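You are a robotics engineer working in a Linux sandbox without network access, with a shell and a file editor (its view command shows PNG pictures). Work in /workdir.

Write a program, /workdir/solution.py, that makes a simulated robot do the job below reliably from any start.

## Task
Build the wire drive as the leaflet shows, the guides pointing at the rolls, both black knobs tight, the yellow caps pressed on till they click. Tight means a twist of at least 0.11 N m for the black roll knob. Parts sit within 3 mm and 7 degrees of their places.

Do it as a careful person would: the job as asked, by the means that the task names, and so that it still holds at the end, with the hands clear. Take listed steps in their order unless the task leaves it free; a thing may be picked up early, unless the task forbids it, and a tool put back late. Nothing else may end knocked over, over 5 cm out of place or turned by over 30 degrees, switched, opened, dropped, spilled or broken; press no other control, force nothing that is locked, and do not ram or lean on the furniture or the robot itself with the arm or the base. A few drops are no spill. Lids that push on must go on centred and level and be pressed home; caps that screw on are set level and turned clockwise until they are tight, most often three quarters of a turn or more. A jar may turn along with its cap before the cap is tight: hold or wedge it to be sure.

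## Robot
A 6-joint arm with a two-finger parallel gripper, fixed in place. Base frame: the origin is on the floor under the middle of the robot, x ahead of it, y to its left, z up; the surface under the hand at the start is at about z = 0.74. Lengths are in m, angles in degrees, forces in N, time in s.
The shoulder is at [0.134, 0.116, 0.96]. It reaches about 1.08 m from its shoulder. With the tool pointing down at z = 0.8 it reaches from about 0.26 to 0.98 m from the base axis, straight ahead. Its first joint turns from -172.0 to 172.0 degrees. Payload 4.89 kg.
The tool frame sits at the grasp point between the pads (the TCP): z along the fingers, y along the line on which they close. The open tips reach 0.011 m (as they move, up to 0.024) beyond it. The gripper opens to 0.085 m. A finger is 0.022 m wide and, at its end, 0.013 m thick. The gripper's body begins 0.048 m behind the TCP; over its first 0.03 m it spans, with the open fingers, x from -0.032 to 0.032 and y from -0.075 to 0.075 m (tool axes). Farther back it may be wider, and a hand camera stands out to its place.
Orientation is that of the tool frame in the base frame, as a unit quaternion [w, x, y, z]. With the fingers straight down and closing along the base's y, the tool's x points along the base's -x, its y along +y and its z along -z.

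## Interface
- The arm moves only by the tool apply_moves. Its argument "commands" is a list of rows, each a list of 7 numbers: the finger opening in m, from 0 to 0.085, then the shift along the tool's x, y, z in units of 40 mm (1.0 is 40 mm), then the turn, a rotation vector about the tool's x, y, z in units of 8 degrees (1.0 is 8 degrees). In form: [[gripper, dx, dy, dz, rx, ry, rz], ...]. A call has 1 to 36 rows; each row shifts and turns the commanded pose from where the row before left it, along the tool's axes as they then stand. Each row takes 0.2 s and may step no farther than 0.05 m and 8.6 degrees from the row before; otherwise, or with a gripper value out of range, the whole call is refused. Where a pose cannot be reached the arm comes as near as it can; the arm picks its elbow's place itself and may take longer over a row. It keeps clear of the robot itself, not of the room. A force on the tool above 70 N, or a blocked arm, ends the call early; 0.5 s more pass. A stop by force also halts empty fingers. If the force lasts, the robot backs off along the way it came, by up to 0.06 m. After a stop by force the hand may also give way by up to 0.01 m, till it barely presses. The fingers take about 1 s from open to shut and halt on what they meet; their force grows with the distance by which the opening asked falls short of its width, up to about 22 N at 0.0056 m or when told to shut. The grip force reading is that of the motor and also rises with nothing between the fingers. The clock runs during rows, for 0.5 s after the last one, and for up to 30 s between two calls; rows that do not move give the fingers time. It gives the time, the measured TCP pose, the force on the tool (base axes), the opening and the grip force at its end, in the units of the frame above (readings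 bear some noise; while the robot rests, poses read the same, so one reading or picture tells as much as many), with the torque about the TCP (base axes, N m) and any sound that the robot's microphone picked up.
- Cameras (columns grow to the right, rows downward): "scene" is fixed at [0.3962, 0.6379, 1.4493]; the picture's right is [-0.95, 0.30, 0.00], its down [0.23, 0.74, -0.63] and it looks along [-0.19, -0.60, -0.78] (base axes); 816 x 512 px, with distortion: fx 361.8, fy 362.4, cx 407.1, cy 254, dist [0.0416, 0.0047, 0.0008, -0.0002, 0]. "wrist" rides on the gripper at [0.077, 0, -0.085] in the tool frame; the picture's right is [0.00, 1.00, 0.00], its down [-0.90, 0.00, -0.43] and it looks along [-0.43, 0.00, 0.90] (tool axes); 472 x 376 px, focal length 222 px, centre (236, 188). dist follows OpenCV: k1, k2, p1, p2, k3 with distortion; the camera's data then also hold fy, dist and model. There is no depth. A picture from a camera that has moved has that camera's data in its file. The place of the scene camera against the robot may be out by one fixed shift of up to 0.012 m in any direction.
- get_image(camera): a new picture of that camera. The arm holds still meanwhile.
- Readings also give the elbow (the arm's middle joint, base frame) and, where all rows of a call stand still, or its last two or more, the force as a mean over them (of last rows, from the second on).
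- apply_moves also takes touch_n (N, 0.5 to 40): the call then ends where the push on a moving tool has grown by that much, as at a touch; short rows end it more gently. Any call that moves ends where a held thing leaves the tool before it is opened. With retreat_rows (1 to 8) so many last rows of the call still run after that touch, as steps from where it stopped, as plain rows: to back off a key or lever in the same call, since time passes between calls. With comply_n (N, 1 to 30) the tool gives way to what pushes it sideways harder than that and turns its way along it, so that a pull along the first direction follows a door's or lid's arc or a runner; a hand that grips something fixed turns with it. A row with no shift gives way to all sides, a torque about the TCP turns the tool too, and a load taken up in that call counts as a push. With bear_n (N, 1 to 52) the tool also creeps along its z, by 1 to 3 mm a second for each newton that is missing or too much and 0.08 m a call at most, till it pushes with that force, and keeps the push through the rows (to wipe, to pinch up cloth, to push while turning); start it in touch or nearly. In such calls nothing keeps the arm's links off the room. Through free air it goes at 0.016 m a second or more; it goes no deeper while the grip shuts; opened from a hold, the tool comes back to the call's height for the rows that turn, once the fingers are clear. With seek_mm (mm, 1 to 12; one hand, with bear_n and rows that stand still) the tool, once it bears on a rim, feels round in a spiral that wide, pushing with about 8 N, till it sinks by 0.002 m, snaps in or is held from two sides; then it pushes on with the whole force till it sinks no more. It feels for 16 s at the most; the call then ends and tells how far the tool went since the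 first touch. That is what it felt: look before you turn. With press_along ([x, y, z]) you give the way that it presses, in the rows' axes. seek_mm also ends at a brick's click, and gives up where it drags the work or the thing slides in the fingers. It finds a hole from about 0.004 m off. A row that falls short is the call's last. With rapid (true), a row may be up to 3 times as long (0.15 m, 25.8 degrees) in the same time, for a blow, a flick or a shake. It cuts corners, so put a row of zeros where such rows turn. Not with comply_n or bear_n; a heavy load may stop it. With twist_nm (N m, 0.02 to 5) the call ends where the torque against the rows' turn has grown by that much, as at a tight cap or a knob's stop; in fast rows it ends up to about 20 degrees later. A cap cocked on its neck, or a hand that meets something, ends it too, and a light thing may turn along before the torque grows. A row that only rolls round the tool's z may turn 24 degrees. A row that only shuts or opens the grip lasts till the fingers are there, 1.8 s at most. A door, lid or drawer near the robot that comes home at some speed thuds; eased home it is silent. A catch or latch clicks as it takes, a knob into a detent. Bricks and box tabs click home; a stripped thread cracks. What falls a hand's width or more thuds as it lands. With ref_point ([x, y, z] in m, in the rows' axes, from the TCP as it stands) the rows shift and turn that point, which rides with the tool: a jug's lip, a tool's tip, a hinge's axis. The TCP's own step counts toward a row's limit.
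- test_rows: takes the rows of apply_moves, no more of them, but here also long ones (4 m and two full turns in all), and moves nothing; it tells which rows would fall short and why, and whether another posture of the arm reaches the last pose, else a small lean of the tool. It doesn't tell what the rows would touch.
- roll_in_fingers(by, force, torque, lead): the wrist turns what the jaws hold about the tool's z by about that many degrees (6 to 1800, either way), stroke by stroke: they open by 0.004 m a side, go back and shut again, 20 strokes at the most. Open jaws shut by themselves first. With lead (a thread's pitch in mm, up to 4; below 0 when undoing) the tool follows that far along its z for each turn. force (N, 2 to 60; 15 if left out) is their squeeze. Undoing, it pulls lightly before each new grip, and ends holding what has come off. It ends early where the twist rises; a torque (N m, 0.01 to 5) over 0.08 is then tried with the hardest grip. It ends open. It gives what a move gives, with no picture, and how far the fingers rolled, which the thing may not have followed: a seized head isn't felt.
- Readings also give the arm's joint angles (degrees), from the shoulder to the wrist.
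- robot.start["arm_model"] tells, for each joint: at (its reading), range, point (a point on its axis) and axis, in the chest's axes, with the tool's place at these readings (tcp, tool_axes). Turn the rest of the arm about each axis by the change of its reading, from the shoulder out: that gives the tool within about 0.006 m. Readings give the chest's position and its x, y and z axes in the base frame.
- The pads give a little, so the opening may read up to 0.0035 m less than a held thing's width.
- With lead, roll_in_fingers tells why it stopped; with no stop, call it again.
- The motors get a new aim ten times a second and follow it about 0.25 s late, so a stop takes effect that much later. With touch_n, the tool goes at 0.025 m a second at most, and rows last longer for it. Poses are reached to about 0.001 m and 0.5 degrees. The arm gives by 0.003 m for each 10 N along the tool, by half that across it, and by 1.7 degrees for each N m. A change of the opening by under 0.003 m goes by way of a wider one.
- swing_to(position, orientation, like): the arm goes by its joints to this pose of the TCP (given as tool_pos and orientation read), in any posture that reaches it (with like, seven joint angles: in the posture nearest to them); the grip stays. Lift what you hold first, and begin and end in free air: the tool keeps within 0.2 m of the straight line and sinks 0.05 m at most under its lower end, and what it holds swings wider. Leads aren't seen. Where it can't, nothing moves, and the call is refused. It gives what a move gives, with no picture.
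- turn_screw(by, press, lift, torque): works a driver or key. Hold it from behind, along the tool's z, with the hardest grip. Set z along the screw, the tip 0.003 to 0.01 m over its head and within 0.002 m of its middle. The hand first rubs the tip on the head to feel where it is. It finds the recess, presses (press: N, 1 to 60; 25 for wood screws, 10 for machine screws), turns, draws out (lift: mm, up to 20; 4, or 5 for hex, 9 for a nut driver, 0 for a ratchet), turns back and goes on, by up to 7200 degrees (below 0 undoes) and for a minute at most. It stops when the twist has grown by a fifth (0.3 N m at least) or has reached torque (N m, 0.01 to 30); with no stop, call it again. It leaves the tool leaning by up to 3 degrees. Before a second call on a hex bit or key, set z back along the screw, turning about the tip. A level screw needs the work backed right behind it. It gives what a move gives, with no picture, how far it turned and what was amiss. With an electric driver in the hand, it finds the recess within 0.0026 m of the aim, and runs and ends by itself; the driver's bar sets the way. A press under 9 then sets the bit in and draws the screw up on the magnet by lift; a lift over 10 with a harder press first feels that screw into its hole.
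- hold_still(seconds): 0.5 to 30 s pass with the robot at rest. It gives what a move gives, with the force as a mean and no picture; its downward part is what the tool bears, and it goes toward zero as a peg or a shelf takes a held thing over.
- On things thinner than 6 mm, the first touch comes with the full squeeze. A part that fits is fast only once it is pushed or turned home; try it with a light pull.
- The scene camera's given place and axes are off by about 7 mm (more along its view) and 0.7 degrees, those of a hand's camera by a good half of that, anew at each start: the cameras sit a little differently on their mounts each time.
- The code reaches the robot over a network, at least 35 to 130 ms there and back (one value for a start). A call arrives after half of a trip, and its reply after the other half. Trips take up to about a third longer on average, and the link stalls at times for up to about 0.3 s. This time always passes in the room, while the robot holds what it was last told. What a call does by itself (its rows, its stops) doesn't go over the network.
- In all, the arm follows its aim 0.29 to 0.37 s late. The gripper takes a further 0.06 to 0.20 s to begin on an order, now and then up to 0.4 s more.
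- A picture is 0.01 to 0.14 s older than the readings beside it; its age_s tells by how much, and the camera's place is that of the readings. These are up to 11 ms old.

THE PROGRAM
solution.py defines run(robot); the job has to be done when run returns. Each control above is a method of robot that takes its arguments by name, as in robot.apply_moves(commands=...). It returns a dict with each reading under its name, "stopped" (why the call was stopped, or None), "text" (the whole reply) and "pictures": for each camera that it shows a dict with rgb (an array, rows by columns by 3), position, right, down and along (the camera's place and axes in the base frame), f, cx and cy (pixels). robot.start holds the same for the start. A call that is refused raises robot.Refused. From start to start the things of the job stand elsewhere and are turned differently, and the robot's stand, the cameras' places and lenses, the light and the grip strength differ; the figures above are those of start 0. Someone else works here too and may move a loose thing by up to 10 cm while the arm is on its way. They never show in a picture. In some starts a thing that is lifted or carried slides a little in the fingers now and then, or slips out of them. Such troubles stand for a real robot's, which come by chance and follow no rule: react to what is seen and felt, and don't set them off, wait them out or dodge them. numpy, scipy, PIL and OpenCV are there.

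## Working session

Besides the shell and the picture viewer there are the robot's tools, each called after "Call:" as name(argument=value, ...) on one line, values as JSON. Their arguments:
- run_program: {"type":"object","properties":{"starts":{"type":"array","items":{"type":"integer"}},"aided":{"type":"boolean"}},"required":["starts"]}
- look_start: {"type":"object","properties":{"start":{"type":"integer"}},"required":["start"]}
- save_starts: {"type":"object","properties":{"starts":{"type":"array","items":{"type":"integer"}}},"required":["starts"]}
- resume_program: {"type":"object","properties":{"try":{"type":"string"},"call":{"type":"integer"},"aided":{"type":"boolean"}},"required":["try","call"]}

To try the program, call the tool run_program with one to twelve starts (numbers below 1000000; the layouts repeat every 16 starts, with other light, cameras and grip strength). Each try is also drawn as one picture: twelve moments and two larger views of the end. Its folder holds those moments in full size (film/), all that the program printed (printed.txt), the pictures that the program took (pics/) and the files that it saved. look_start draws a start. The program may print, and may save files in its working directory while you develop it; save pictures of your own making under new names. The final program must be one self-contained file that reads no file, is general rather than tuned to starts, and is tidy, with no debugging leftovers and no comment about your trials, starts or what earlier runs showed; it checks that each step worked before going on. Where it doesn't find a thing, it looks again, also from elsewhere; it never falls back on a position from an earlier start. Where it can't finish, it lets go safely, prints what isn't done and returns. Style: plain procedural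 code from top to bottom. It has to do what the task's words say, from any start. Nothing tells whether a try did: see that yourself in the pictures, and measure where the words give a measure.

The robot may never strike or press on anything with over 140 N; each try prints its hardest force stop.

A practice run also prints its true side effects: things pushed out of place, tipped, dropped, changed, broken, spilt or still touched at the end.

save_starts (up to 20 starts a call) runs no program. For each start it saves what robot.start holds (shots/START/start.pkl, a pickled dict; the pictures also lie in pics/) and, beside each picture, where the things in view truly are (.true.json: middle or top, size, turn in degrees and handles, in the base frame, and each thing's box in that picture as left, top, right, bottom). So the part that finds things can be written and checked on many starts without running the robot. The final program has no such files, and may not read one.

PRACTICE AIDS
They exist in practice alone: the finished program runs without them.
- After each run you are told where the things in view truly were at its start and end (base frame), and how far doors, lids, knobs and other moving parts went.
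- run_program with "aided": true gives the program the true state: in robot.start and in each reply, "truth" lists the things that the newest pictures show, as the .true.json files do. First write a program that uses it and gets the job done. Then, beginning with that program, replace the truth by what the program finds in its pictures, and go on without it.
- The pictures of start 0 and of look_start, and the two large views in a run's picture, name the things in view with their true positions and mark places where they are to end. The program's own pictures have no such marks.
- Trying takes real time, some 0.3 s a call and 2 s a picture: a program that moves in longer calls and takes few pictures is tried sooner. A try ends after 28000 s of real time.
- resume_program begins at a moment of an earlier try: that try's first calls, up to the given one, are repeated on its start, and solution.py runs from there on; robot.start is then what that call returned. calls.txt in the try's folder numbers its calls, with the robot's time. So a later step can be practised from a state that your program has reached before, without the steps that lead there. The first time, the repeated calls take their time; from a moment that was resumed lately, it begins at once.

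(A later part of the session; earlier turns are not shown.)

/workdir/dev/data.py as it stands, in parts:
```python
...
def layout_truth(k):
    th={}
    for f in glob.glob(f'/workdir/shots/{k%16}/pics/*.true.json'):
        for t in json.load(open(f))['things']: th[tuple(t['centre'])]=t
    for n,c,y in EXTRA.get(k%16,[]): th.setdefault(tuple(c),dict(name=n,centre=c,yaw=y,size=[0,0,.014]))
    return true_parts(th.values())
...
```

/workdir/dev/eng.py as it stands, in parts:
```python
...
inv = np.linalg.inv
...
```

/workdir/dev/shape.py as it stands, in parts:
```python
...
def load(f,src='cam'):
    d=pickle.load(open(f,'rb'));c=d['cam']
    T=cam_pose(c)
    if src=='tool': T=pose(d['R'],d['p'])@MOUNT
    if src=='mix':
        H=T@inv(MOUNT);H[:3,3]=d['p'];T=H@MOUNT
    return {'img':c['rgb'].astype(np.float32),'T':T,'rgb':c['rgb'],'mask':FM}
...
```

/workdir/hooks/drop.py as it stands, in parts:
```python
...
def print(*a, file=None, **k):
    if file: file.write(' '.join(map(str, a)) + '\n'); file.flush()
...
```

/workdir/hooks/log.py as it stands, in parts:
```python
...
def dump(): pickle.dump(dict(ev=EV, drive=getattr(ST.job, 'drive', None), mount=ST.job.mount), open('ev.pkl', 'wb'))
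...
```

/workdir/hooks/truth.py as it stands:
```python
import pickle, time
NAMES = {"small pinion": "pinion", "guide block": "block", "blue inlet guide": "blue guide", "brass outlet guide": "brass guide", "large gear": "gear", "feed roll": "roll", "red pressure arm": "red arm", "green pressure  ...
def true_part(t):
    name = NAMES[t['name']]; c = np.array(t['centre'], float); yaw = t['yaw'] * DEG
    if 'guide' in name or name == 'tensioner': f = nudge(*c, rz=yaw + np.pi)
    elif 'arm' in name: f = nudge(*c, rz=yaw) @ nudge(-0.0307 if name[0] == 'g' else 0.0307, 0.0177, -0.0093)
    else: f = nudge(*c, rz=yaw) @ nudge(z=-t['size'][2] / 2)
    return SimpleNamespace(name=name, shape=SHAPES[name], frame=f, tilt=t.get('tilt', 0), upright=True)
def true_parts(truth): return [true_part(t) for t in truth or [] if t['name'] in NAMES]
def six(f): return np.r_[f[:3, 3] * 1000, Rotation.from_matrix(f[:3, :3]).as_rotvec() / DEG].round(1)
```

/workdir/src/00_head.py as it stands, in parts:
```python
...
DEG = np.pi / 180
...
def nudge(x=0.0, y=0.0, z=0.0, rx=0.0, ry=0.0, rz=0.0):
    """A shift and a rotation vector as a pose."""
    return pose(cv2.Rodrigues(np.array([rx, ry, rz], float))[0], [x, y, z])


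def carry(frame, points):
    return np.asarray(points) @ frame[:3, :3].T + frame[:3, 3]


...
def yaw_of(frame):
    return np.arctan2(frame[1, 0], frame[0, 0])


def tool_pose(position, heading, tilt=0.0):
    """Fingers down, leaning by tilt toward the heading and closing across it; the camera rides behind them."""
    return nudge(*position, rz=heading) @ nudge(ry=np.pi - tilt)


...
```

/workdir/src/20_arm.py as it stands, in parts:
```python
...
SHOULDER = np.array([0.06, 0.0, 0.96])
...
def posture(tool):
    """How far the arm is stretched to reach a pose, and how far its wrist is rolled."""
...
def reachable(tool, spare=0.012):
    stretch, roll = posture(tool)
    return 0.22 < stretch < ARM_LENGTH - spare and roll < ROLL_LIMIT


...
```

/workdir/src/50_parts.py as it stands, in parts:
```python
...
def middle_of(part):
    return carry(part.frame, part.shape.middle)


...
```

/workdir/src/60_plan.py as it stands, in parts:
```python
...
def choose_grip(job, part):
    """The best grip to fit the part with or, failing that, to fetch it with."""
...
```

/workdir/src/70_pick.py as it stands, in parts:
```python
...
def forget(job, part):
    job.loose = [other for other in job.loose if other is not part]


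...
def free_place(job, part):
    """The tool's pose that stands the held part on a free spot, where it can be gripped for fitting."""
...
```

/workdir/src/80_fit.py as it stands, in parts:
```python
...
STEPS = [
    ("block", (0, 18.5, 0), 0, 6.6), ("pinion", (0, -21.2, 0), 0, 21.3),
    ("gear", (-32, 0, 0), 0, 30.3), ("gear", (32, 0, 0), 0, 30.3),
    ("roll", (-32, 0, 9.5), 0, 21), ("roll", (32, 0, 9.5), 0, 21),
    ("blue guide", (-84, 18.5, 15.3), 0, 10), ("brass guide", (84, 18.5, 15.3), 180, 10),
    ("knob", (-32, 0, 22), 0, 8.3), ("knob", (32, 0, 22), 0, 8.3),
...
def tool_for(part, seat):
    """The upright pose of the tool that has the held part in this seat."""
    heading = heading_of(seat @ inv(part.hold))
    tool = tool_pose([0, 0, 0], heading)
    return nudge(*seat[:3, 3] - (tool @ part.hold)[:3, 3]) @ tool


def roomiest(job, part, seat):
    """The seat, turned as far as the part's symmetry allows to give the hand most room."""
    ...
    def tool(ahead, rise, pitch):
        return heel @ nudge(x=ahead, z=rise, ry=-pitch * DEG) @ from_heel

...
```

Call:
run_program(starts=[200,201,202,203,204,205,206,207,208,209,210,211], aided=false)

```text
start 200: the program ran to its end; ended at 1196 s after 466 calls; force stops 0; side effects: none; picture: runs/028_start200/film.png
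truly, at the start (base frame, m): small pinion middle [0.802, -0.516, 0.75], turned -67.0 degrees; guide block middle [0.831, -0.287, 0.756], turned 38.0 degrees; blue inlet guide middle [0.774, -0.419, 0.747], turned 23.0 degrees; brass outlet guide middle [0.596, -0.833, 0.747], turned -119.0 degrees; large gear middle [0.965, -0.366, 0.751], turned -16.0 degrees; feed roll middle [0.882, -0.075, 0.746], turned -37.0 degrees; red pressure arm middle [0.639, -0.298, 0.749], turned -121.0 degrees; orange tensioner middle [0.544, -0.579, 0.747], turned 48.0 degrees; large gear middle [0.54, -0.709, 0.751], turned 64.0 degrees; feed roll middle [0.374, -0.603, 0.746], turned 131.0 degrees; green pressure arm middle [0.457, -0.53, 0.749], turned -11.0 degrees; orange tensioner middle [0.461, -0.777, 0.747], turned -18.0 degrees; black roll knob middle [0.73, -0.186, 0.749], turned 101.0 degrees; yellow pivot cap middle [0.891, -0.242, 0.747], turned -143.0 degrees; black roll knob middle [0.318, -0.707, 0.749], turned -64.0 degrees; yellow pivot cap middle [0.22, -0.704, 0.747], turned -85.0 degrees
truly, at the end (base frame, m): small pinion middle [0.586, -0.416, 0.822], turned 160.0 degrees; guide block middle [0.614, -0.444, 0.828], turned 45.0 degrees; blue inlet guide middle [0.674, -0.385, 0.828], turned 45.0 degrees; brass outlet guide middle [0.555, -0.504, 0.828], turned -135.0 degrees; large gear middle [0.578, -0.454, 0.823], turned -116.0 degrees; feed roll middle [0.578, -0.454, 0.828], turned -151.0 degrees; red pressure arm middle [0.666, -0.431, 0.832], turned -133.0 degrees; orange tensioner middle [0.717, -0.449, 0.83], turned -45.0 degrees; large gear middle [0.623, -0.409, 0.823], turned 159.0 degrees; feed roll middle [0.623, -0.409, 0.828], turned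 77.0 degrees; green pressure arm middle [0.6, -0.497, 0.832], turned -136.0 degrees; orange tensioner middle [0.619, -0.547, 0.83], turned -45.0 degrees; black roll knob middle [0.578, -0.454, 0.844], turned 122.0 degrees; yellow pivot cap middle [0.635, -0.488, 0.846], turned 153.0 degrees; black roll knob middle [0.624, -0.409, 0.844], turned -55.0 degrees; yellow pivot cap middle [0.658, -0.465, 0.846], turned -42.0 degrees
Setback: the pinion is no longer where it was seen
The wire drive is built.

start 201: the program ran to its end; ended at 1559 s after 582 calls; force stops 0; side effects: none; picture: runs/028_start201/film.png
truly, at the start (base frame, m): small pinion middle [0.618, -0.063, 0.75], turned -148.0 degrees; guide block middle [0.836, 0.188, 0.756], turned -135.0 degrees; blue inlet guide middle [0.851, -0.072, 0.747], turned 42.0 degrees; brass outlet guide middle [0.641, -0.346, 0.747], turned 93.0 degrees; large gear middle [0.806, -0.27, 0.751], turned -46.0 degrees; feed roll middle [0.743, -0.009, 0.746], turned -125.0 degrees; red pressure arm middle [0.777, -0.131, 0.749], turned 2.0 degrees; orange tensioner middle [0.378, -0.476, 0.747], turned 0.0 degrees; large gear middle [0.396, -0.329, 0.751], turned -136.0 degrees; feed roll middle [0.28, -0.388, 0.746], turned -124.0 degrees; green pressure arm middle [0.511, -0.363, 0.749], turned 107.0 degrees; orange tensioner middle [0.415, -0.22, 0.747], turned -51.0 degrees; black roll knob middle [0.71, 0.072, 0.749], turned 171.0 degrees; yellow pivot cap middle [0.972, 0.055, 0.747], turned -30.0 degrees; black roll knob middle [0.278, -0.49, 0.749], turned -178.0 degrees; yellow pivot cap middle [0.502, -0.484, 0.747], turned -21.0 degrees
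truly, at the end (base frame, m): small pinion middle [0.551, -0.168, 0.822], turned -108.0 degrees; guide block middle [0.579, -0.197, 0.828], turned -135.0 degrees; blue inlet guide middle [0.638, -0.138, 0.828], turned 45.0 degrees; brass outlet guide middle [0.519, -0.256, 0.828], turned -136.0 degrees; large gear middle [0.543, -0.207, 0.823], turned 30.0 degrees; feed roll middle [0.588, -0.16, 0.828], turned -78.0 degrees; red pressure arm middle [0.631, -0.184, 0.832], turned -134.0 degrees; orange tensioner middle [0.682, -0.202, 0.83], turned -45.0 degrees; large gear middle [0.588, -0.161, 0.823], turned -39.0 degrees; feed roll middle [0.543, -0.207, 0.828], turned 80.0 degrees; green pressure arm middle [0.565, -0.249, 0.832], turned -136.0 degrees; orange tensioner middle [0.583, -0.3, 0.83], turned -45.0 degrees; black roll knob middle [0.588, -0.161, 0.844], turned 113.0 degrees; yellow pivot cap middle [0.6, -0.24, 0.846], turned -24.0 degrees; black roll knob middle [0.543, -0.206, 0.844], turned -106.0 degrees; yellow pivot cap middle [0.622, -0.218, 0.846], turned 3.0 degrees
Setback: the arm was stopped on its way: stopped in row 7: the held thing left the tool; the commanded pose is now the measured one
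Setback: the arm was stopped on its way: stopped in row 10: the held thing left the tool; the commanded pose is now the measured one
Setback: the arm was stopped on its way: stopped in row 8: the held thing left the tool; the commanded pose is now the measured one
Setback: the green arm is no longer where it was seen
Setback: the arm was stopped on its way: stopped in row 8: the held thing left the tool; the commanded pose is now the measured one
Setback: the arm was stopped on its way: stopped in row 9: the held thing left the tool; the commanded pose is now the measured one
The wire drive is built.

start 202: the program ran to its end; ended at 1130 s after 413 calls; force stops 0; side effects: none; picture: runs/028_start202/film.png
truly, at the start (base frame, m): small pinion middle [0.203, 0.509, 0.75], turned -14.0 degrees; guide block middle [0.351, 0.804, 0.756], turned 94.0 degrees; blue inlet guide middle [0.232, 0.658, 0.747], turned -111.0 degrees; brass outlet guide middle [0.633, 0.346, 0.747], turned 149.0 degrees; large gear middle [0.165, 0.575, 0.751], turned 152.0 degrees; feed roll middle [0.096, 0.641, 0.746], turned 130.0 degrees; red pressure arm middle [0.526, 0.559, 0.749], turned -20.0 degrees; orange tensioner middle [0.35, 0.312, 0.747], turned -19.0 degrees; large gear middle [0.444, 0.32, 0.751], turned 15.0 degrees; feed roll middle [0.58, 0.264, 0.746], turned 158.0 degrees; green pressure arm middle [0.555, 0.454, 0.749], turned -128.0 degrees; orange tensioner middle [0.709, 0.392, 0.747], turned 52.0 degrees; black roll knob middle [0.062, 0.776, 0.749], turned 144.0 degrees; yellow pivot cap middle [0.197, 0.882, 0.747], turned -37.0 degrees; black roll knob middle [0.524, 0.18, 0.749], turned 99.0 degrees; yellow pivot cap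 middle [0.636, 0.091, 0.747], turned -152.0 degrees
truly, at the end (base frame, m): small pinion middle [0.345, 0.445, 0.822], turned -7.0 degrees; guide block middle [0.374, 0.473, 0.828], turned -45.0 degrees; blue inlet guide middle [0.315, 0.532, 0.828], turned 135.0 degrees; brass outlet guide middle [0.432, 0.413, 0.828], turned -45.0 degrees; large gear middle [0.338, 0.482, 0.823], turned -153.0 degrees; feed roll middle [0.339, 0.482, 0.828], turned -176.0 degrees; red pressure arm middle [0.36, 0.525, 0.832], turned -44.0 degrees; orange tensioner middle [0.477, 0.477, 0.83], turned 45.0 degrees; large gear middle [0.383, 0.437, 0.823], turned 9.0 degrees; feed roll middle [0.383, 0.436, 0.828], turned -178.0 degrees; green pressure arm middle [0.426, 0.459, 0.832], turned -46.0 degrees; orange tensioner middle [0.378, 0.576, 0.83], turned 45.0 degrees; black roll knob middle [0.383, 0.437, 0.844], turned 143.0 degrees; yellow pivot cap middle [0.417, 0.494, 0.846], turned -41.0 degrees; black roll knob middle [0.338, 0.482, 0.844], turned 111.0 degrees; yellow pivot cap middle [0.394, 0.516, 0.846], turned -105.0 degrees
Setback: the roll is no longer where it was seen
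The wire drive is built.

start 203: the program ran to its end; ended at 1140 s after 396 calls; force stops 0; side effects: none; picture: runs/028_start203/film.png
truly, at the start (base frame, m): small pinion middle [0.351, 0.686, 0.75], turned -118.0 degrees; guide block middle [0.307, 0.494, 0.756], turned 106.0 degrees; blue inlet guide middle [0.477, 0.591, 0.747], turned -141.0 degrees; brass outlet guide middle [0.645, 0.351, 0.747], turned 170.0 degrees; large gear middle [0.287, 0.419, 0.751], turned -114.0 degrees; feed roll middle [0.204, 0.585, 0.746], turned 125.0 degrees; red pressure arm middle [0.165, 0.753, 0.749], turned 36.0 degrees; orange tensioner middle [0.575, 0.506, 0.747], turned -158.0 degrees; large gear middle [0.818, 0.372, 0.751], turned -179.0 degrees; feed roll middle [0.621, 0.182, 0.746], turned -140.0 degrees; green pressure arm middle [0.551, 0.286, 0.749], turned -114.0 degrees; orange tensioner middle [0.811, 0.177, 0.747], turned -106.0 degrees; black roll knob middle [0.43, 0.607, 0.749], turned -74.0 degrees; yellow pivot cap middle [0.27, 0.551, 0.747], turned 122.0 degrees; black roll knob middle [0.599, 0.105, 0.749], turned -121.0 degrees; yellow pivot cap middle [0.739, 0.299, 0.747], turned -71.0 degrees
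truly, at the end (base frame, m): small pinion middle [0.416, 0.374, 0.822], turned -144.0 degrees; guide block middle [0.444, 0.402, 0.828], turned 135.0 degrees; blue inlet guide middle [0.385, 0.461, 0.828], turned 135.0 degrees; brass outlet guide middle [0.504, 0.343, 0.828], turned -45.0 degrees; large gear middle [0.409, 0.412, 0.823], turned 172.0 degrees; feed roll middle [0.408, 0.412, 0.828], turned 30.0 degrees; red pressure arm middle [0.43, 0.454, 0.832], turned -44.0 degrees; orange tensioner middle [0.449, 0.505, 0.83], turned 45.0 degrees; large gear middle [0.454, 0.366, 0.823], turned 116.0 degrees; feed roll middle [0.453, 0.366, 0.828], turned -170.0 degrees; green pressure arm middle [0.496, 0.388, 0.832], turned -46.0 degrees; orange tensioner middle [0.548, 0.406, 0.83], turned 45.0 degrees; black roll knob middle [0.409, 0.412, 0.844], turned -117.0 degrees; yellow pivot cap middle [0.465, 0.445, 0.846], turned 99.0 degrees; black roll knob middle [0.454, 0.366, 0.844], turned -32.0 degrees; yellow pivot cap middle [0.488, 0.423, 0.846], turned -35.0 degrees
The wire drive is built.

start 204: the program ran to its end; ended at 1150 s after 408 calls; force stops 0; side effects: none; picture: runs/028_start204/film.png
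truly, at the start (base frame, m): small pinion middle [0.744, 0.347, 0.75], turned 16.0 degrees; guide block middle [0.669, 0.387, 0.756], turned -114.0 degrees; blue inlet guide middle [0.834, 0.353, 0.747], turned 72.0 degrees; brass outlet guide middle [0.895, -0.116, 0.747], turned -165.0 degrees; large gear middle [0.841, 0.47, 0.751], turned 25.0 degrees; feed roll middle [0.72, 0.515, 0.746], turned 39.0 degrees; red pressure arm middle [0.93, 0.12, 0.749], turned 35.0 degrees; orange tensioner middle [0.907, -0.024, 0.747], turned 106.0 degrees; large gear middle [0.701, -0.057, 0.751], turned 111.0 degrees; feed roll middle [0.674, -0.189, 0.746], turned -36.0 degrees; green pressure arm middle [0.799, -0.133, 0.749], turned -104.0 degrees; orange tensioner middle [0.848, 0.028, 0.747], turned -95.0 degrees; black roll knob middle [0.794, 0.62, 0.749], turned -160.0 degrees; yellow pivot cap middle [0.704, 0.591, 0.747], turned 78.0 degrees; black roll knob middle [0.795, -0.288, 0.749], turned 146.0 degrees; yellow pivot cap middle [0.897, -0.195, 0.747], turned 39.0 degrees
truly, at the end (base frame, m): small pinion middle [0.708, 0.17, 0.822], turned 107.0 degrees; guide block middle [0.748, 0.17, 0.828], turned 90.0 degrees; blue inlet guide middle [0.749, 0.254, 0.828], turned 90.0 degrees; brass outlet guide middle [0.748, 0.086, 0.828], turned -90.0 degrees; large gear middle [0.73, 0.202, 0.823], turned 84.0 degrees; feed roll middle [0.729, 0.202, 0.828], turned 93.0 degrees; red pressure arm middle [0.776, 0.216, 0.832], turned -88.0 degrees; orange tensioner middle [0.825, 0.101, 0.83], turned 0.0 degrees; large gear middle [0.73, 0.138, 0.823], turned 53.0 degrees; feed roll middle [0.729, 0.138, 0.828], turned -79.0 degrees; green pressure arm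 middle [0.776, 0.123, 0.832], turned -91.0 degrees; orange tensioner middle [0.824, 0.241, 0.83], turned 0.0 degrees; black roll knob middle [0.73, 0.138, 0.844], turned -158.0 degrees; yellow pivot cap middle [0.794, 0.186, 0.846], turned 108.0 degrees; black roll knob middle [0.73, 0.202, 0.844], turned 150.0 degrees; yellow pivot cap middle [0.794, 0.154, 0.846], turned 110.0 degrees
The wire drive is built.

start 205: the program ran to its end; ended at 1048 s after 378 calls; force stops 0; side effects: none; picture: runs/028_start205/film.png
truly, at the start (base frame, m): small pinion middle [0.184, 0.495, 0.75], turned 167.0 degrees; guide block middle [0.174, 0.654, 0.756], turned 139.0 degrees; blue inlet guide middle [0.281, 0.741, 0.747], turned 121.0 degrees; brass outlet guide middle [0.526, 0.463, 0.747], turned 77.0 degrees; large gear middle [0.25, 0.84, 0.751], turned -39.0 degrees; feed roll middle [-0.059, 0.673, 0.746], turned 83.0 degrees; red pressure arm middle [0.086, 0.62, 0.749], turned -77.0 degrees; orange tensioner middle [0.584, 0.2, 0.747], turned 42.0 degrees; large gear middle [0.515, 0.368, 0.751], turned -52.0 degrees; feed roll middle [0.467, 0.148, 0.746], turned -41.0 degrees; green pressure arm middle [0.436, 0.267, 0.749], turned -103.0 degrees; orange tensioner middle [0.644, 0.258, 0.747], turned -88.0 degrees; black roll knob middle [0.038, 0.786, 0.749], turned -9.0 degrees; yellow pivot cap middle [0.221, 0.678, 0.747], turned 110.0 degrees; black roll knob middle [0.555, 0.258, 0.749], turned -16.0 degrees; yellow pivot cap middle [0.6, 0.403, 0.747], turned 39.0 degrees
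truly, at the end (base frame, m): small pinion middle [0.31, 0.409, 0.822], turned -149.0 degrees; guide block middle [0.338, 0.437, 0.828], turned 135.0 degrees; blue inlet guide middle [0.279, 0.496, 0.828], turned 135.0 degrees; brass outlet guide middle [0.397, 0.378, 0.828], turned -45.0 degrees; large gear middle [0.303, 0.447, 0.823], turned 25.0 degrees; feed roll middle [0.303, 0.447, 0.828], turned 108.0 degrees; red pressure arm middle [0.324, 0.49, 0.832], turned -43.0 degrees; orange tensioner middle [0.343, 0.54, 0.83], turned 45.0 degrees; large gear middle [0.348, 0.401, 0.823], turned -117.0 degrees; feed roll middle [0.348, 0.402, 0.828], turned -78.0 degrees; green pressure arm middle [0.391, 0.424, 0.832], turned -46.0 degrees; orange tensioner middle [0.442, 0.441, 0.83], turned 45.0 degrees; black roll knob middle [0.348, 0.402, 0.844], turned -8.0 degrees; yellow pivot cap middle [0.359, 0.481, 0.846], turned 83.0 degrees; black roll knob middle [0.303, 0.447, 0.844], turned 6.0 degrees; yellow pivot cap middle [0.382, 0.458, 0.846], turned 4.0 degrees
The wire drive is built.

start 206: the program ran to its end; ended at 1195 s after 416 calls; force stops 0; side effects: none; picture: runs/028_start206/film.png
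truly, at the start (base frame, m): small pinion middle [0.462, 0.126, 0.75], turned -32.0 degrees; guide block middle [0.443, 0.298, 0.756], turned -177.0 degrees; blue inlet guide middle [0.713, 0.222, 0.747], turned -26.0 degrees; brass outlet guide middle [0.642, -0.326, 0.747], turned -148.0 degrees; large gear middle [0.718, 0.352, 0.751], turned -58.0 degrees; feed roll middle [0.54, 0.22, 0.746], turned -79.0 degrees; red pressure arm middle [0.712, 0.075, 0.749], turned -103.0 degrees; orange tensioner middle [0.717, -0.409, 0.747], turned -67.0 degrees; large gear middle [0.507, -0.125, 0.751], turned 143.0 degrees; feed roll middle [0.507, -0.387, 0.746], turned 103.0 degrees; green pressure arm middle [0.703, -0.123, 0.749], turned -145.0 degrees; orange tensioner middle [0.61, -0.147, 0.747], turned 112.0 degrees; black roll knob middle [0.542, 0.274, 0.749], turned -10.0 degrees; yellow pivot cap middle [0.588, 0.333, 0.747], turned -95.0 degrees; black roll knob middle [0.551, -0.292, 0.749], turned -122.0 degrees; yellow pivot cap middle [0.632, -0.206, 0.747], turned 7.0 degrees
truly, at the end (base frame, m): small pinion middle [0.509, 0.02, 0.822], turned -11.0 degrees; guide block middle [0.549, 0.02, 0.828], turned 90.0 degrees; blue inlet guide middle [0.549, 0.104, 0.828], turned 90.0 degrees; brass outlet guide middle [0.548, -0.064, 0.828], turned -90.0 degrees; large gear middle [0.53, 0.052, 0.823], turned -161.0 degrees; feed roll middle [0.53, -0.012, 0.828], turned 131.0 degrees; red pressure arm middle [0.576, 0.066, 0.832], turned -88.0 degrees; orange tensioner middle [0.624, 0.09, 0.83], turned 0.0 degrees; large gear middle [0.53, -0.012, 0.823], turned 152.0 degrees; feed roll middle [0.53, 0.053, 0.828], turned 62.0 degrees; green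 pressure arm middle [0.575, -0.026, 0.832], turned -92.0 degrees; orange tensioner middle [0.624, -0.05, 0.83], turned 0.0 degrees; black roll knob middle [0.53, 0.052, 0.844], turned -51.0 degrees; yellow pivot cap middle [0.594, 0.004, 0.846], turned -155.0 degrees; black roll knob middle [0.53, -0.012, 0.844], turned -44.0 degrees; yellow pivot cap middle [0.594, 0.036, 0.846], turned 28.0 degrees
Setback: the red arm does not seem to be in its seat
Setback: the green arm does not seem to be in its seat
The wire drive is built.

start 207: the program ran to its end; ended at 1638 s after 572 calls; force stops 0; side effects: none; picture: runs/028_start207/film.png
truly, at the start (base frame, m): small pinion middle [0.346, 0.29, 0.75], turned 14.0 degrees; guide block middle [0.242, 0.614, 0.756], turned -140.0 degrees; blue inlet guide middle [0.349, 0.691, 0.747], turned -36.0 degrees; brass outlet guide middle [0.67, 0.315, 0.747], turned 69.0 degrees; large gear middle [0.263, 0.437, 0.751], turned -51.0 degrees; feed roll middle [0.075, 0.567, 0.746], turned 19.0 degrees; red pressure arm middle [0.48, 0.571, 0.749], turned -69.0 degrees; orange tensioner middle [0.796, 0.293, 0.747], turned 78.0 degrees; large gear middle [0.683, 0.024, 0.751], turned -116.0 degrees; feed roll middle [0.573, 0.242, 0.746], turned 176.0 degrees; green pressure arm middle [0.61, 0.488, 0.749], turned -32.0 degrees; orange tensioner middle [0.745, 0.068, 0.747], turned -32.0 degrees; black roll knob middle [0.161, 0.59, 0.749], turned 51.0 degrees; yellow pivot cap middle [0.128, 0.618, 0.747], turned -131.0 degrees; black roll knob middle [0.58, 0.13, 0.749], turned -29.0 degrees; yellow pivot cap middle [0.87, 0.177, 0.747], turned -109.0 degrees
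truly, at the end (base frame, m): small pinion middle [0.381, 0.338, 0.822], turned 62.0 degrees; guide block middle [0.408, 0.367, 0.828], turned 135.0 degrees; blue inlet guide middle [0.349, 0.426, 0.828], turned 135.0 degrees; brass outlet guide middle [0.469, 0.308, 0.828], turned -45.0 degrees; large gear middle [0.373, 0.376, 0.823], turned 84.0 degrees; feed roll middle [0.419, 0.332, 0.828], turned 155.0 degrees; red pressure arm middle [0.395, 0.419, 0.832], turned -43.0 degrees; orange tensioner middle [0.413, 0.47, 0.83], turned 45.0 degrees; large gear middle [0.418, 0.331, 0.823], turned -178.0 degrees; feed roll middle [0.374, 0.376, 0.828], turned 9.0 degrees; green pressure arm middle [0.462, 0.353, 0.832], turned -46.0 degrees; orange tensioner middle [0.512, 0.371, 0.83], turned 46.0 degrees; black roll knob middle [0.373, 0.376, 0.844], turned -17.0 degrees; yellow pivot cap middle [0.43, 0.41, 0.846], turned 154.0 degrees; black roll knob middle [0.419, 0.331, 0.844], turned 55.0 degrees; yellow pivot cap middle [0.452, 0.388, 0.846], turned -141.0 degrees
Setback: the arm was stopped on its way: stopped in row 7: the held thing left the tool; the commanded pose is now the measured one
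Setback: the arm was stopped on its way: stopped in row 2: the held thing left the tool; the commanded pose is now the measured one
Setback: the arm was stopped on its way: stopped in row 18: the held thing left the tool; the commanded pose is now the measured one
Setback: the arm was stopped on its way: stopped in row 7: the held thing left the tool; the commanded pose is now the measured one
The wire drive is built.

start 208: the program ran to its end; ended at 1170 s after 416 calls; force stops 0; side effects: none; picture: runs/028_start208/film.png
truly, at the start (base frame, m): small pinion middle [0.543, 0.122, 0.75], turned -98.0 degrees; guide block middle [0.526, 0.182, 0.756], turned 26.0 degrees; blue inlet guide middle [0.845, 0.142, 0.747], turned 168.0 degrees; brass outlet guide middle [0.77, -0.167, 0.747], turned -81.0 degrees; large gear middle [0.807, 0.029, 0.751], turned -55.0 degrees; feed roll middle [0.605, 0.306, 0.746], turned -50.0 degrees; red pressure arm middle [0.704, 0.24, 0.749], turned 32.0 degrees; orange tensioner middle [0.694, -0.315, 0.747], turned 23.0 degrees; large gear middle [0.821, -0.073, 0.751], turned -70.0 degrees; feed roll middle [0.552, -0.236, 0.746], turned 30.0 degrees; green pressure arm middle [0.674, -0.186, 0.749], turned 70.0 degrees; orange tensioner middle [0.885, -0.115, 0.747], turned 88.0 degrees; black roll knob middle [0.671, 0.369, 0.749], turned 170.0 degrees; yellow pivot cap middle [0.569, 0.397, 0.747], turned 51.0 degrees; black roll knob middle [0.695, -0.379, 0.749], turned 150.0 degrees; yellow pivot cap middle [0.78, -0.295, 0.747], turned -38.0 degrees
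truly, at the end (base frame, m): small pinion middle [0.609, 0.02, 0.822], turned -108.0 degrees; guide block middle [0.648, 0.02, 0.828], turned -90.0 degrees; blue inlet guide middle [0.648, 0.104, 0.828], turned 90.0 degrees; brass outlet guide middle [0.649, -0.064, 0.828], turned -90.0 degrees; large gear middle [0.63, -0.012, 0.823], turned -123.0 degrees; feed roll middle [0.629, -0.012, 0.828], turned -144.0 degrees; red pressure arm middle [0.675, 0.066, 0.832], turned -88.0 degrees; orange tensioner middle [0.725, -0.05, 0.83], turned 0.0 degrees; large gear middle [0.63, 0.052, 0.823], turned -149.0 degrees; feed roll middle [0.63, 0.053, 0.828], turned 141.0 degrees; green pressure arm middle [0.676, -0.026, 0.832], turned -91.0 degrees; orange tensioner middle [0.724, 0.091, 0.83], turned 0.0 degrees; black roll knob middle [0.63, 0.052, 0.844], turned 127.0 degrees; yellow pivot cap middle [0.694, 0.036, 0.846], turned 12.0 degrees; black roll knob middle [0.63, -0.012, 0.844], turned -135.0 degrees; yellow pivot cap middle [0.694, 0.004, 0.846], turned -58.0 degrees
Setback: the arm was stopped on its way: stopped in row 2: the held thing left the tool; the commanded pose is now the measured one
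Setback: the knob did not go into its seat
The wire drive is built.

start 209: the program ran to its end; ended at 1265 s after 462 calls; force stops 0; side effects: none; picture: runs/028_start209/film.png
truly, at the start (base frame, m): small pinion middle [0.254, 0.701, 0.75], turned 97.0 degrees; guide block middle [0.546, 0.737, 0.756], turned -127.0 degrees; blue inlet guide middle [0.454, 0.716, 0.747], turned 88.0 degrees; brass outlet guide middle [0.728, 0.515, 0.747], turned 133.0 degrees; large gear middle [0.367, 0.674, 0.751], turned 173.0 degrees; feed roll middle [0.184, 0.894, 0.746], turned 71.0 degrees; red pressure arm middle [0.404, 0.846, 0.749], turned -138.0 degrees; orange tensioner middle [0.7, 0.604, 0.747], turned -49.0 degrees; large gear middle [0.597, 0.418, 0.751], turned 128.0 degrees; feed roll middle [0.852, 0.251, 0.746], turned -133.0 degrees; green pressure arm middle [0.864, 0.425, 0.749], turned -53.0 degrees; orange tensioner middle [0.797, 0.189, 0.747], turned 153.0 degrees; black roll knob middle [0.123, 0.786, 0.749], turned 151.0 degrees; yellow pivot cap middle [0.333, 0.733, 0.747], turned 120.0 degrees; black roll knob middle [0.709, 0.341, 0.749], turned 124.0 degrees; yellow pivot cap middle [0.907, 0.284, 0.747], turned -29.0 degrees
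truly, at the end (base frame, m): small pinion middle [0.487, 0.515, 0.822], turned -5.0 degrees; guide block middle [0.515, 0.543, 0.828], turned -45.0 degrees; blue inlet guide middle [0.456, 0.603, 0.828], turned 135.0 degrees; brass outlet guide middle [0.574, 0.483, 0.828], turned -45.0 degrees; large gear middle [0.479, 0.553, 0.823], turned 179.0 degrees; feed roll middle [0.48, 0.552, 0.828], turned 48.0 degrees; red pressure arm middle [0.501, 0.595, 0.832], turned -44.0 degrees; orange tensioner middle [0.618, 0.548, 0.83], turned 45.0 degrees; large gear middle [0.525, 0.507, 0.823], turned 132.0 degrees; feed roll middle [0.525, 0.507, 0.828], turned -168.0 degrees; green pressure arm middle [0.568, 0.53, 0.832], turned -46.0 degrees; orange tensioner middle [0.519, 0.647, 0.83], turned 45.0 degrees; black roll knob middle [0.479, 0.553, 0.844], turned 90.0 degrees; yellow pivot cap middle [0.536, 0.587, 0.846], turned 105.0 degrees; black roll knob middle [0.525, 0.508, 0.844], turned -177.0 degrees; yellow pivot cap middle [0.559, 0.564, 0.846], turned 58.0 degrees
Setback: the arm was stopped on its way: stopped in row 8: the held thing left the tool; the commanded pose is now the measured one
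The wire drive is built.

start 210: the program ran to its end; ended at 1190 s after 406 calls; force stops 0; side effects: none; picture: runs/028_start210/film.png
truly, at the start (base frame, m): small pinion middle [0.209, 0.68, 0.75], turned 94.0 degrees; guide block middle [0.258, 0.767, 0.756], turned -15.0 degrees; blue inlet guide middle [0.237, 0.818, 0.747], turned -146.0 degrees; brass outlet guide middle [0.589, 0.607, 0.747], turned 134.0 degrees; large gear middle [0.354, 0.898, 0.751], turned 101.0 degrees; feed roll middle [0.02, 0.747, 0.746], turned -32.0 degrees; red pressure arm middle [0.51, 0.694, 0.749], turned 152.0 degrees; orange tensioner middle [0.582, 0.546, 0.747], turned 134.0 degrees; large gear middle [0.643, 0.293, 0.751], turned 93.0 degrees; feed roll middle [0.549, 0.209, 0.746], turned -27.0 degrees; green pressure arm middle [0.44, 0.386, 0.749], turned -54.0 degrees; orange tensioner middle [0.744, 0.451, 0.747], turned 95.0 degrees; black roll knob middle [0.142, 0.773, 0.749], turned -156.0 degrees; yellow pivot cap middle [0.1, 0.825, 0.747], turned 37.0 degrees; black roll knob middle [0.524, 0.346, 0.749], turned -114.0 degrees; yellow pivot cap middle [0.645, 0.484, 0.747], turned -147.0 degrees
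truly, at the end (base frame, m): small pinion middle [0.31, 0.551, 0.822], turned 55.0 degrees; guide block middle [0.338, 0.578, 0.828], turned -45.0 degrees; blue inlet guide middle [0.279, 0.638, 0.828], turned 135.0 degrees; brass outlet guide middle [0.398, 0.52, 0.828], turned -45.0 degrees; large gear middle [0.348, 0.543, 0.823], turned 1.0 degrees; feed roll middle [0.303, 0.587, 0.828], turned 8.0 degrees; red pressure arm middle [0.325, 0.631, 0.832], turned -44.0 degrees; orange tensioner middle [0.343, 0.682, 0.83], turned 44.0 degrees; large gear middle [0.303, 0.588, 0.823], turned -155.0 degrees; feed roll middle [0.347, 0.543, 0.828], turned 5.0 degrees; green pressure arm middle [0.391, 0.565, 0.832], turned -46.0 degrees; orange tensioner middle [0.441, 0.583, 0.83], turned 45.0 degrees; black roll knob middle [0.303, 0.588, 0.844], turned 151.0 degrees; yellow pivot cap middle [0.382, 0.6, 0.846], turned 2.0 degrees; black roll knob middle [0.348, 0.543, 0.844], turned -56.0 degrees; yellow pivot cap middle [0.359, 0.622, 0.846], turned -82.0 degrees
Setback: the tensioner is no longer where it was seen
The wire drive is built.

start 211: the program ran to its end; ended at 1338 s after 508 calls; force stops 0; side effects: none; picture: runs/028_start211/film.png
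truly, at the start (base frame, m): small pinion middle [0.03, 0.911, 0.75], turned -66.0 degrees; guide block middle [0.275, 0.712, 0.756], turned -1.0 degrees; blue inlet guide middle [0.253, 0.85, 0.747], turned 169.0 degrees; brass outlet guide middle [0.661, 0.595, 0.747], turned 138.0 degrees; large gear middle [0.125, 0.964, 0.751], turned -60.0 degrees; feed roll middle [0.119, 0.844, 0.746], turned 42.0 degrees; red pressure arm middle [0.318, 0.783, 0.749], turned 161.0 degrees; orange tensioner middle [0.78, 0.386, 0.747], turned 17.0 degrees; large gear middle [0.772, 0.29, 0.751], turned 143.0 degrees; feed roll middle [0.619, 0.207, 0.746], turned -88.0 degrees; green pressure arm middle [0.561, 0.685, 0.749], turned 80.0 degrees; orange tensioner middle [0.704, 0.262, 0.747], turned 101.0 degrees; black roll knob middle [0.117, 0.773, 0.749], turned -49.0 degrees; yellow pivot cap middle [0.186, 0.845, 0.747], turned -155.0 degrees; black roll knob middle [0.543, 0.301, 0.749], turned 151.0 degrees; yellow pivot cap middle [0.536, 0.489, 0.747], turned 141.0 degrees
truly, at the end (base frame, m): small pinion middle [0.381, 0.551, 0.822], turned -101.0 degrees; guide block middle [0.409, 0.578, 0.828], turned -45.0 degrees; blue inlet guide middle [0.349, 0.638, 0.828], turned 135.0 degrees; brass outlet guide middle [0.468, 0.52, 0.828], turned -45.0 degrees; large gear middle [0.419, 0.543, 0.823], turned 55.0 degrees; feed roll middle [0.373, 0.589, 0.828], turned -48.0 degrees; red pressure arm middle [0.395, 0.631, 0.832], turned -44.0 degrees; orange tensioner middle [0.512, 0.583, 0.83], turned 45.0 degrees; large gear middle [0.373, 0.588, 0.823], turned 175.0 degrees; feed roll middle [0.419, 0.542, 0.828], turned 106.0 degrees; green pressure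 arm middle [0.462, 0.565, 0.832], turned -46.0 degrees; orange tensioner middle [0.413, 0.682, 0.83], turned 45.0 degrees; black roll knob middle [0.373, 0.588, 0.844], turned -108.0 degrees; yellow pivot cap middle [0.453, 0.6, 0.846], turned 140.0 degrees; black roll knob middle [0.419, 0.543, 0.844], turned -164.0 degrees; yellow pivot cap middle [0.43, 0.622, 0.846], turned 46.0 degrees
Setback: the arm was stopped on its way: stopped in row 18: the held thing left the tool; the commanded pose is now the measured one
Setback: the arm was stopped on its way: stopped in row 17: the held thing left the tool; the commanded pose is now the measured one
Setback: the arm was stopped on its way: stopped in row 8: the held thing left the tool; the commanded pose is now the measured one
Setback: the arm was stopped on its way: stopped in row 7: the held thing left the tool; the commanded pose is now the measured one
Setback: the green arm has slid in the fingers
The wire drive is built.
```

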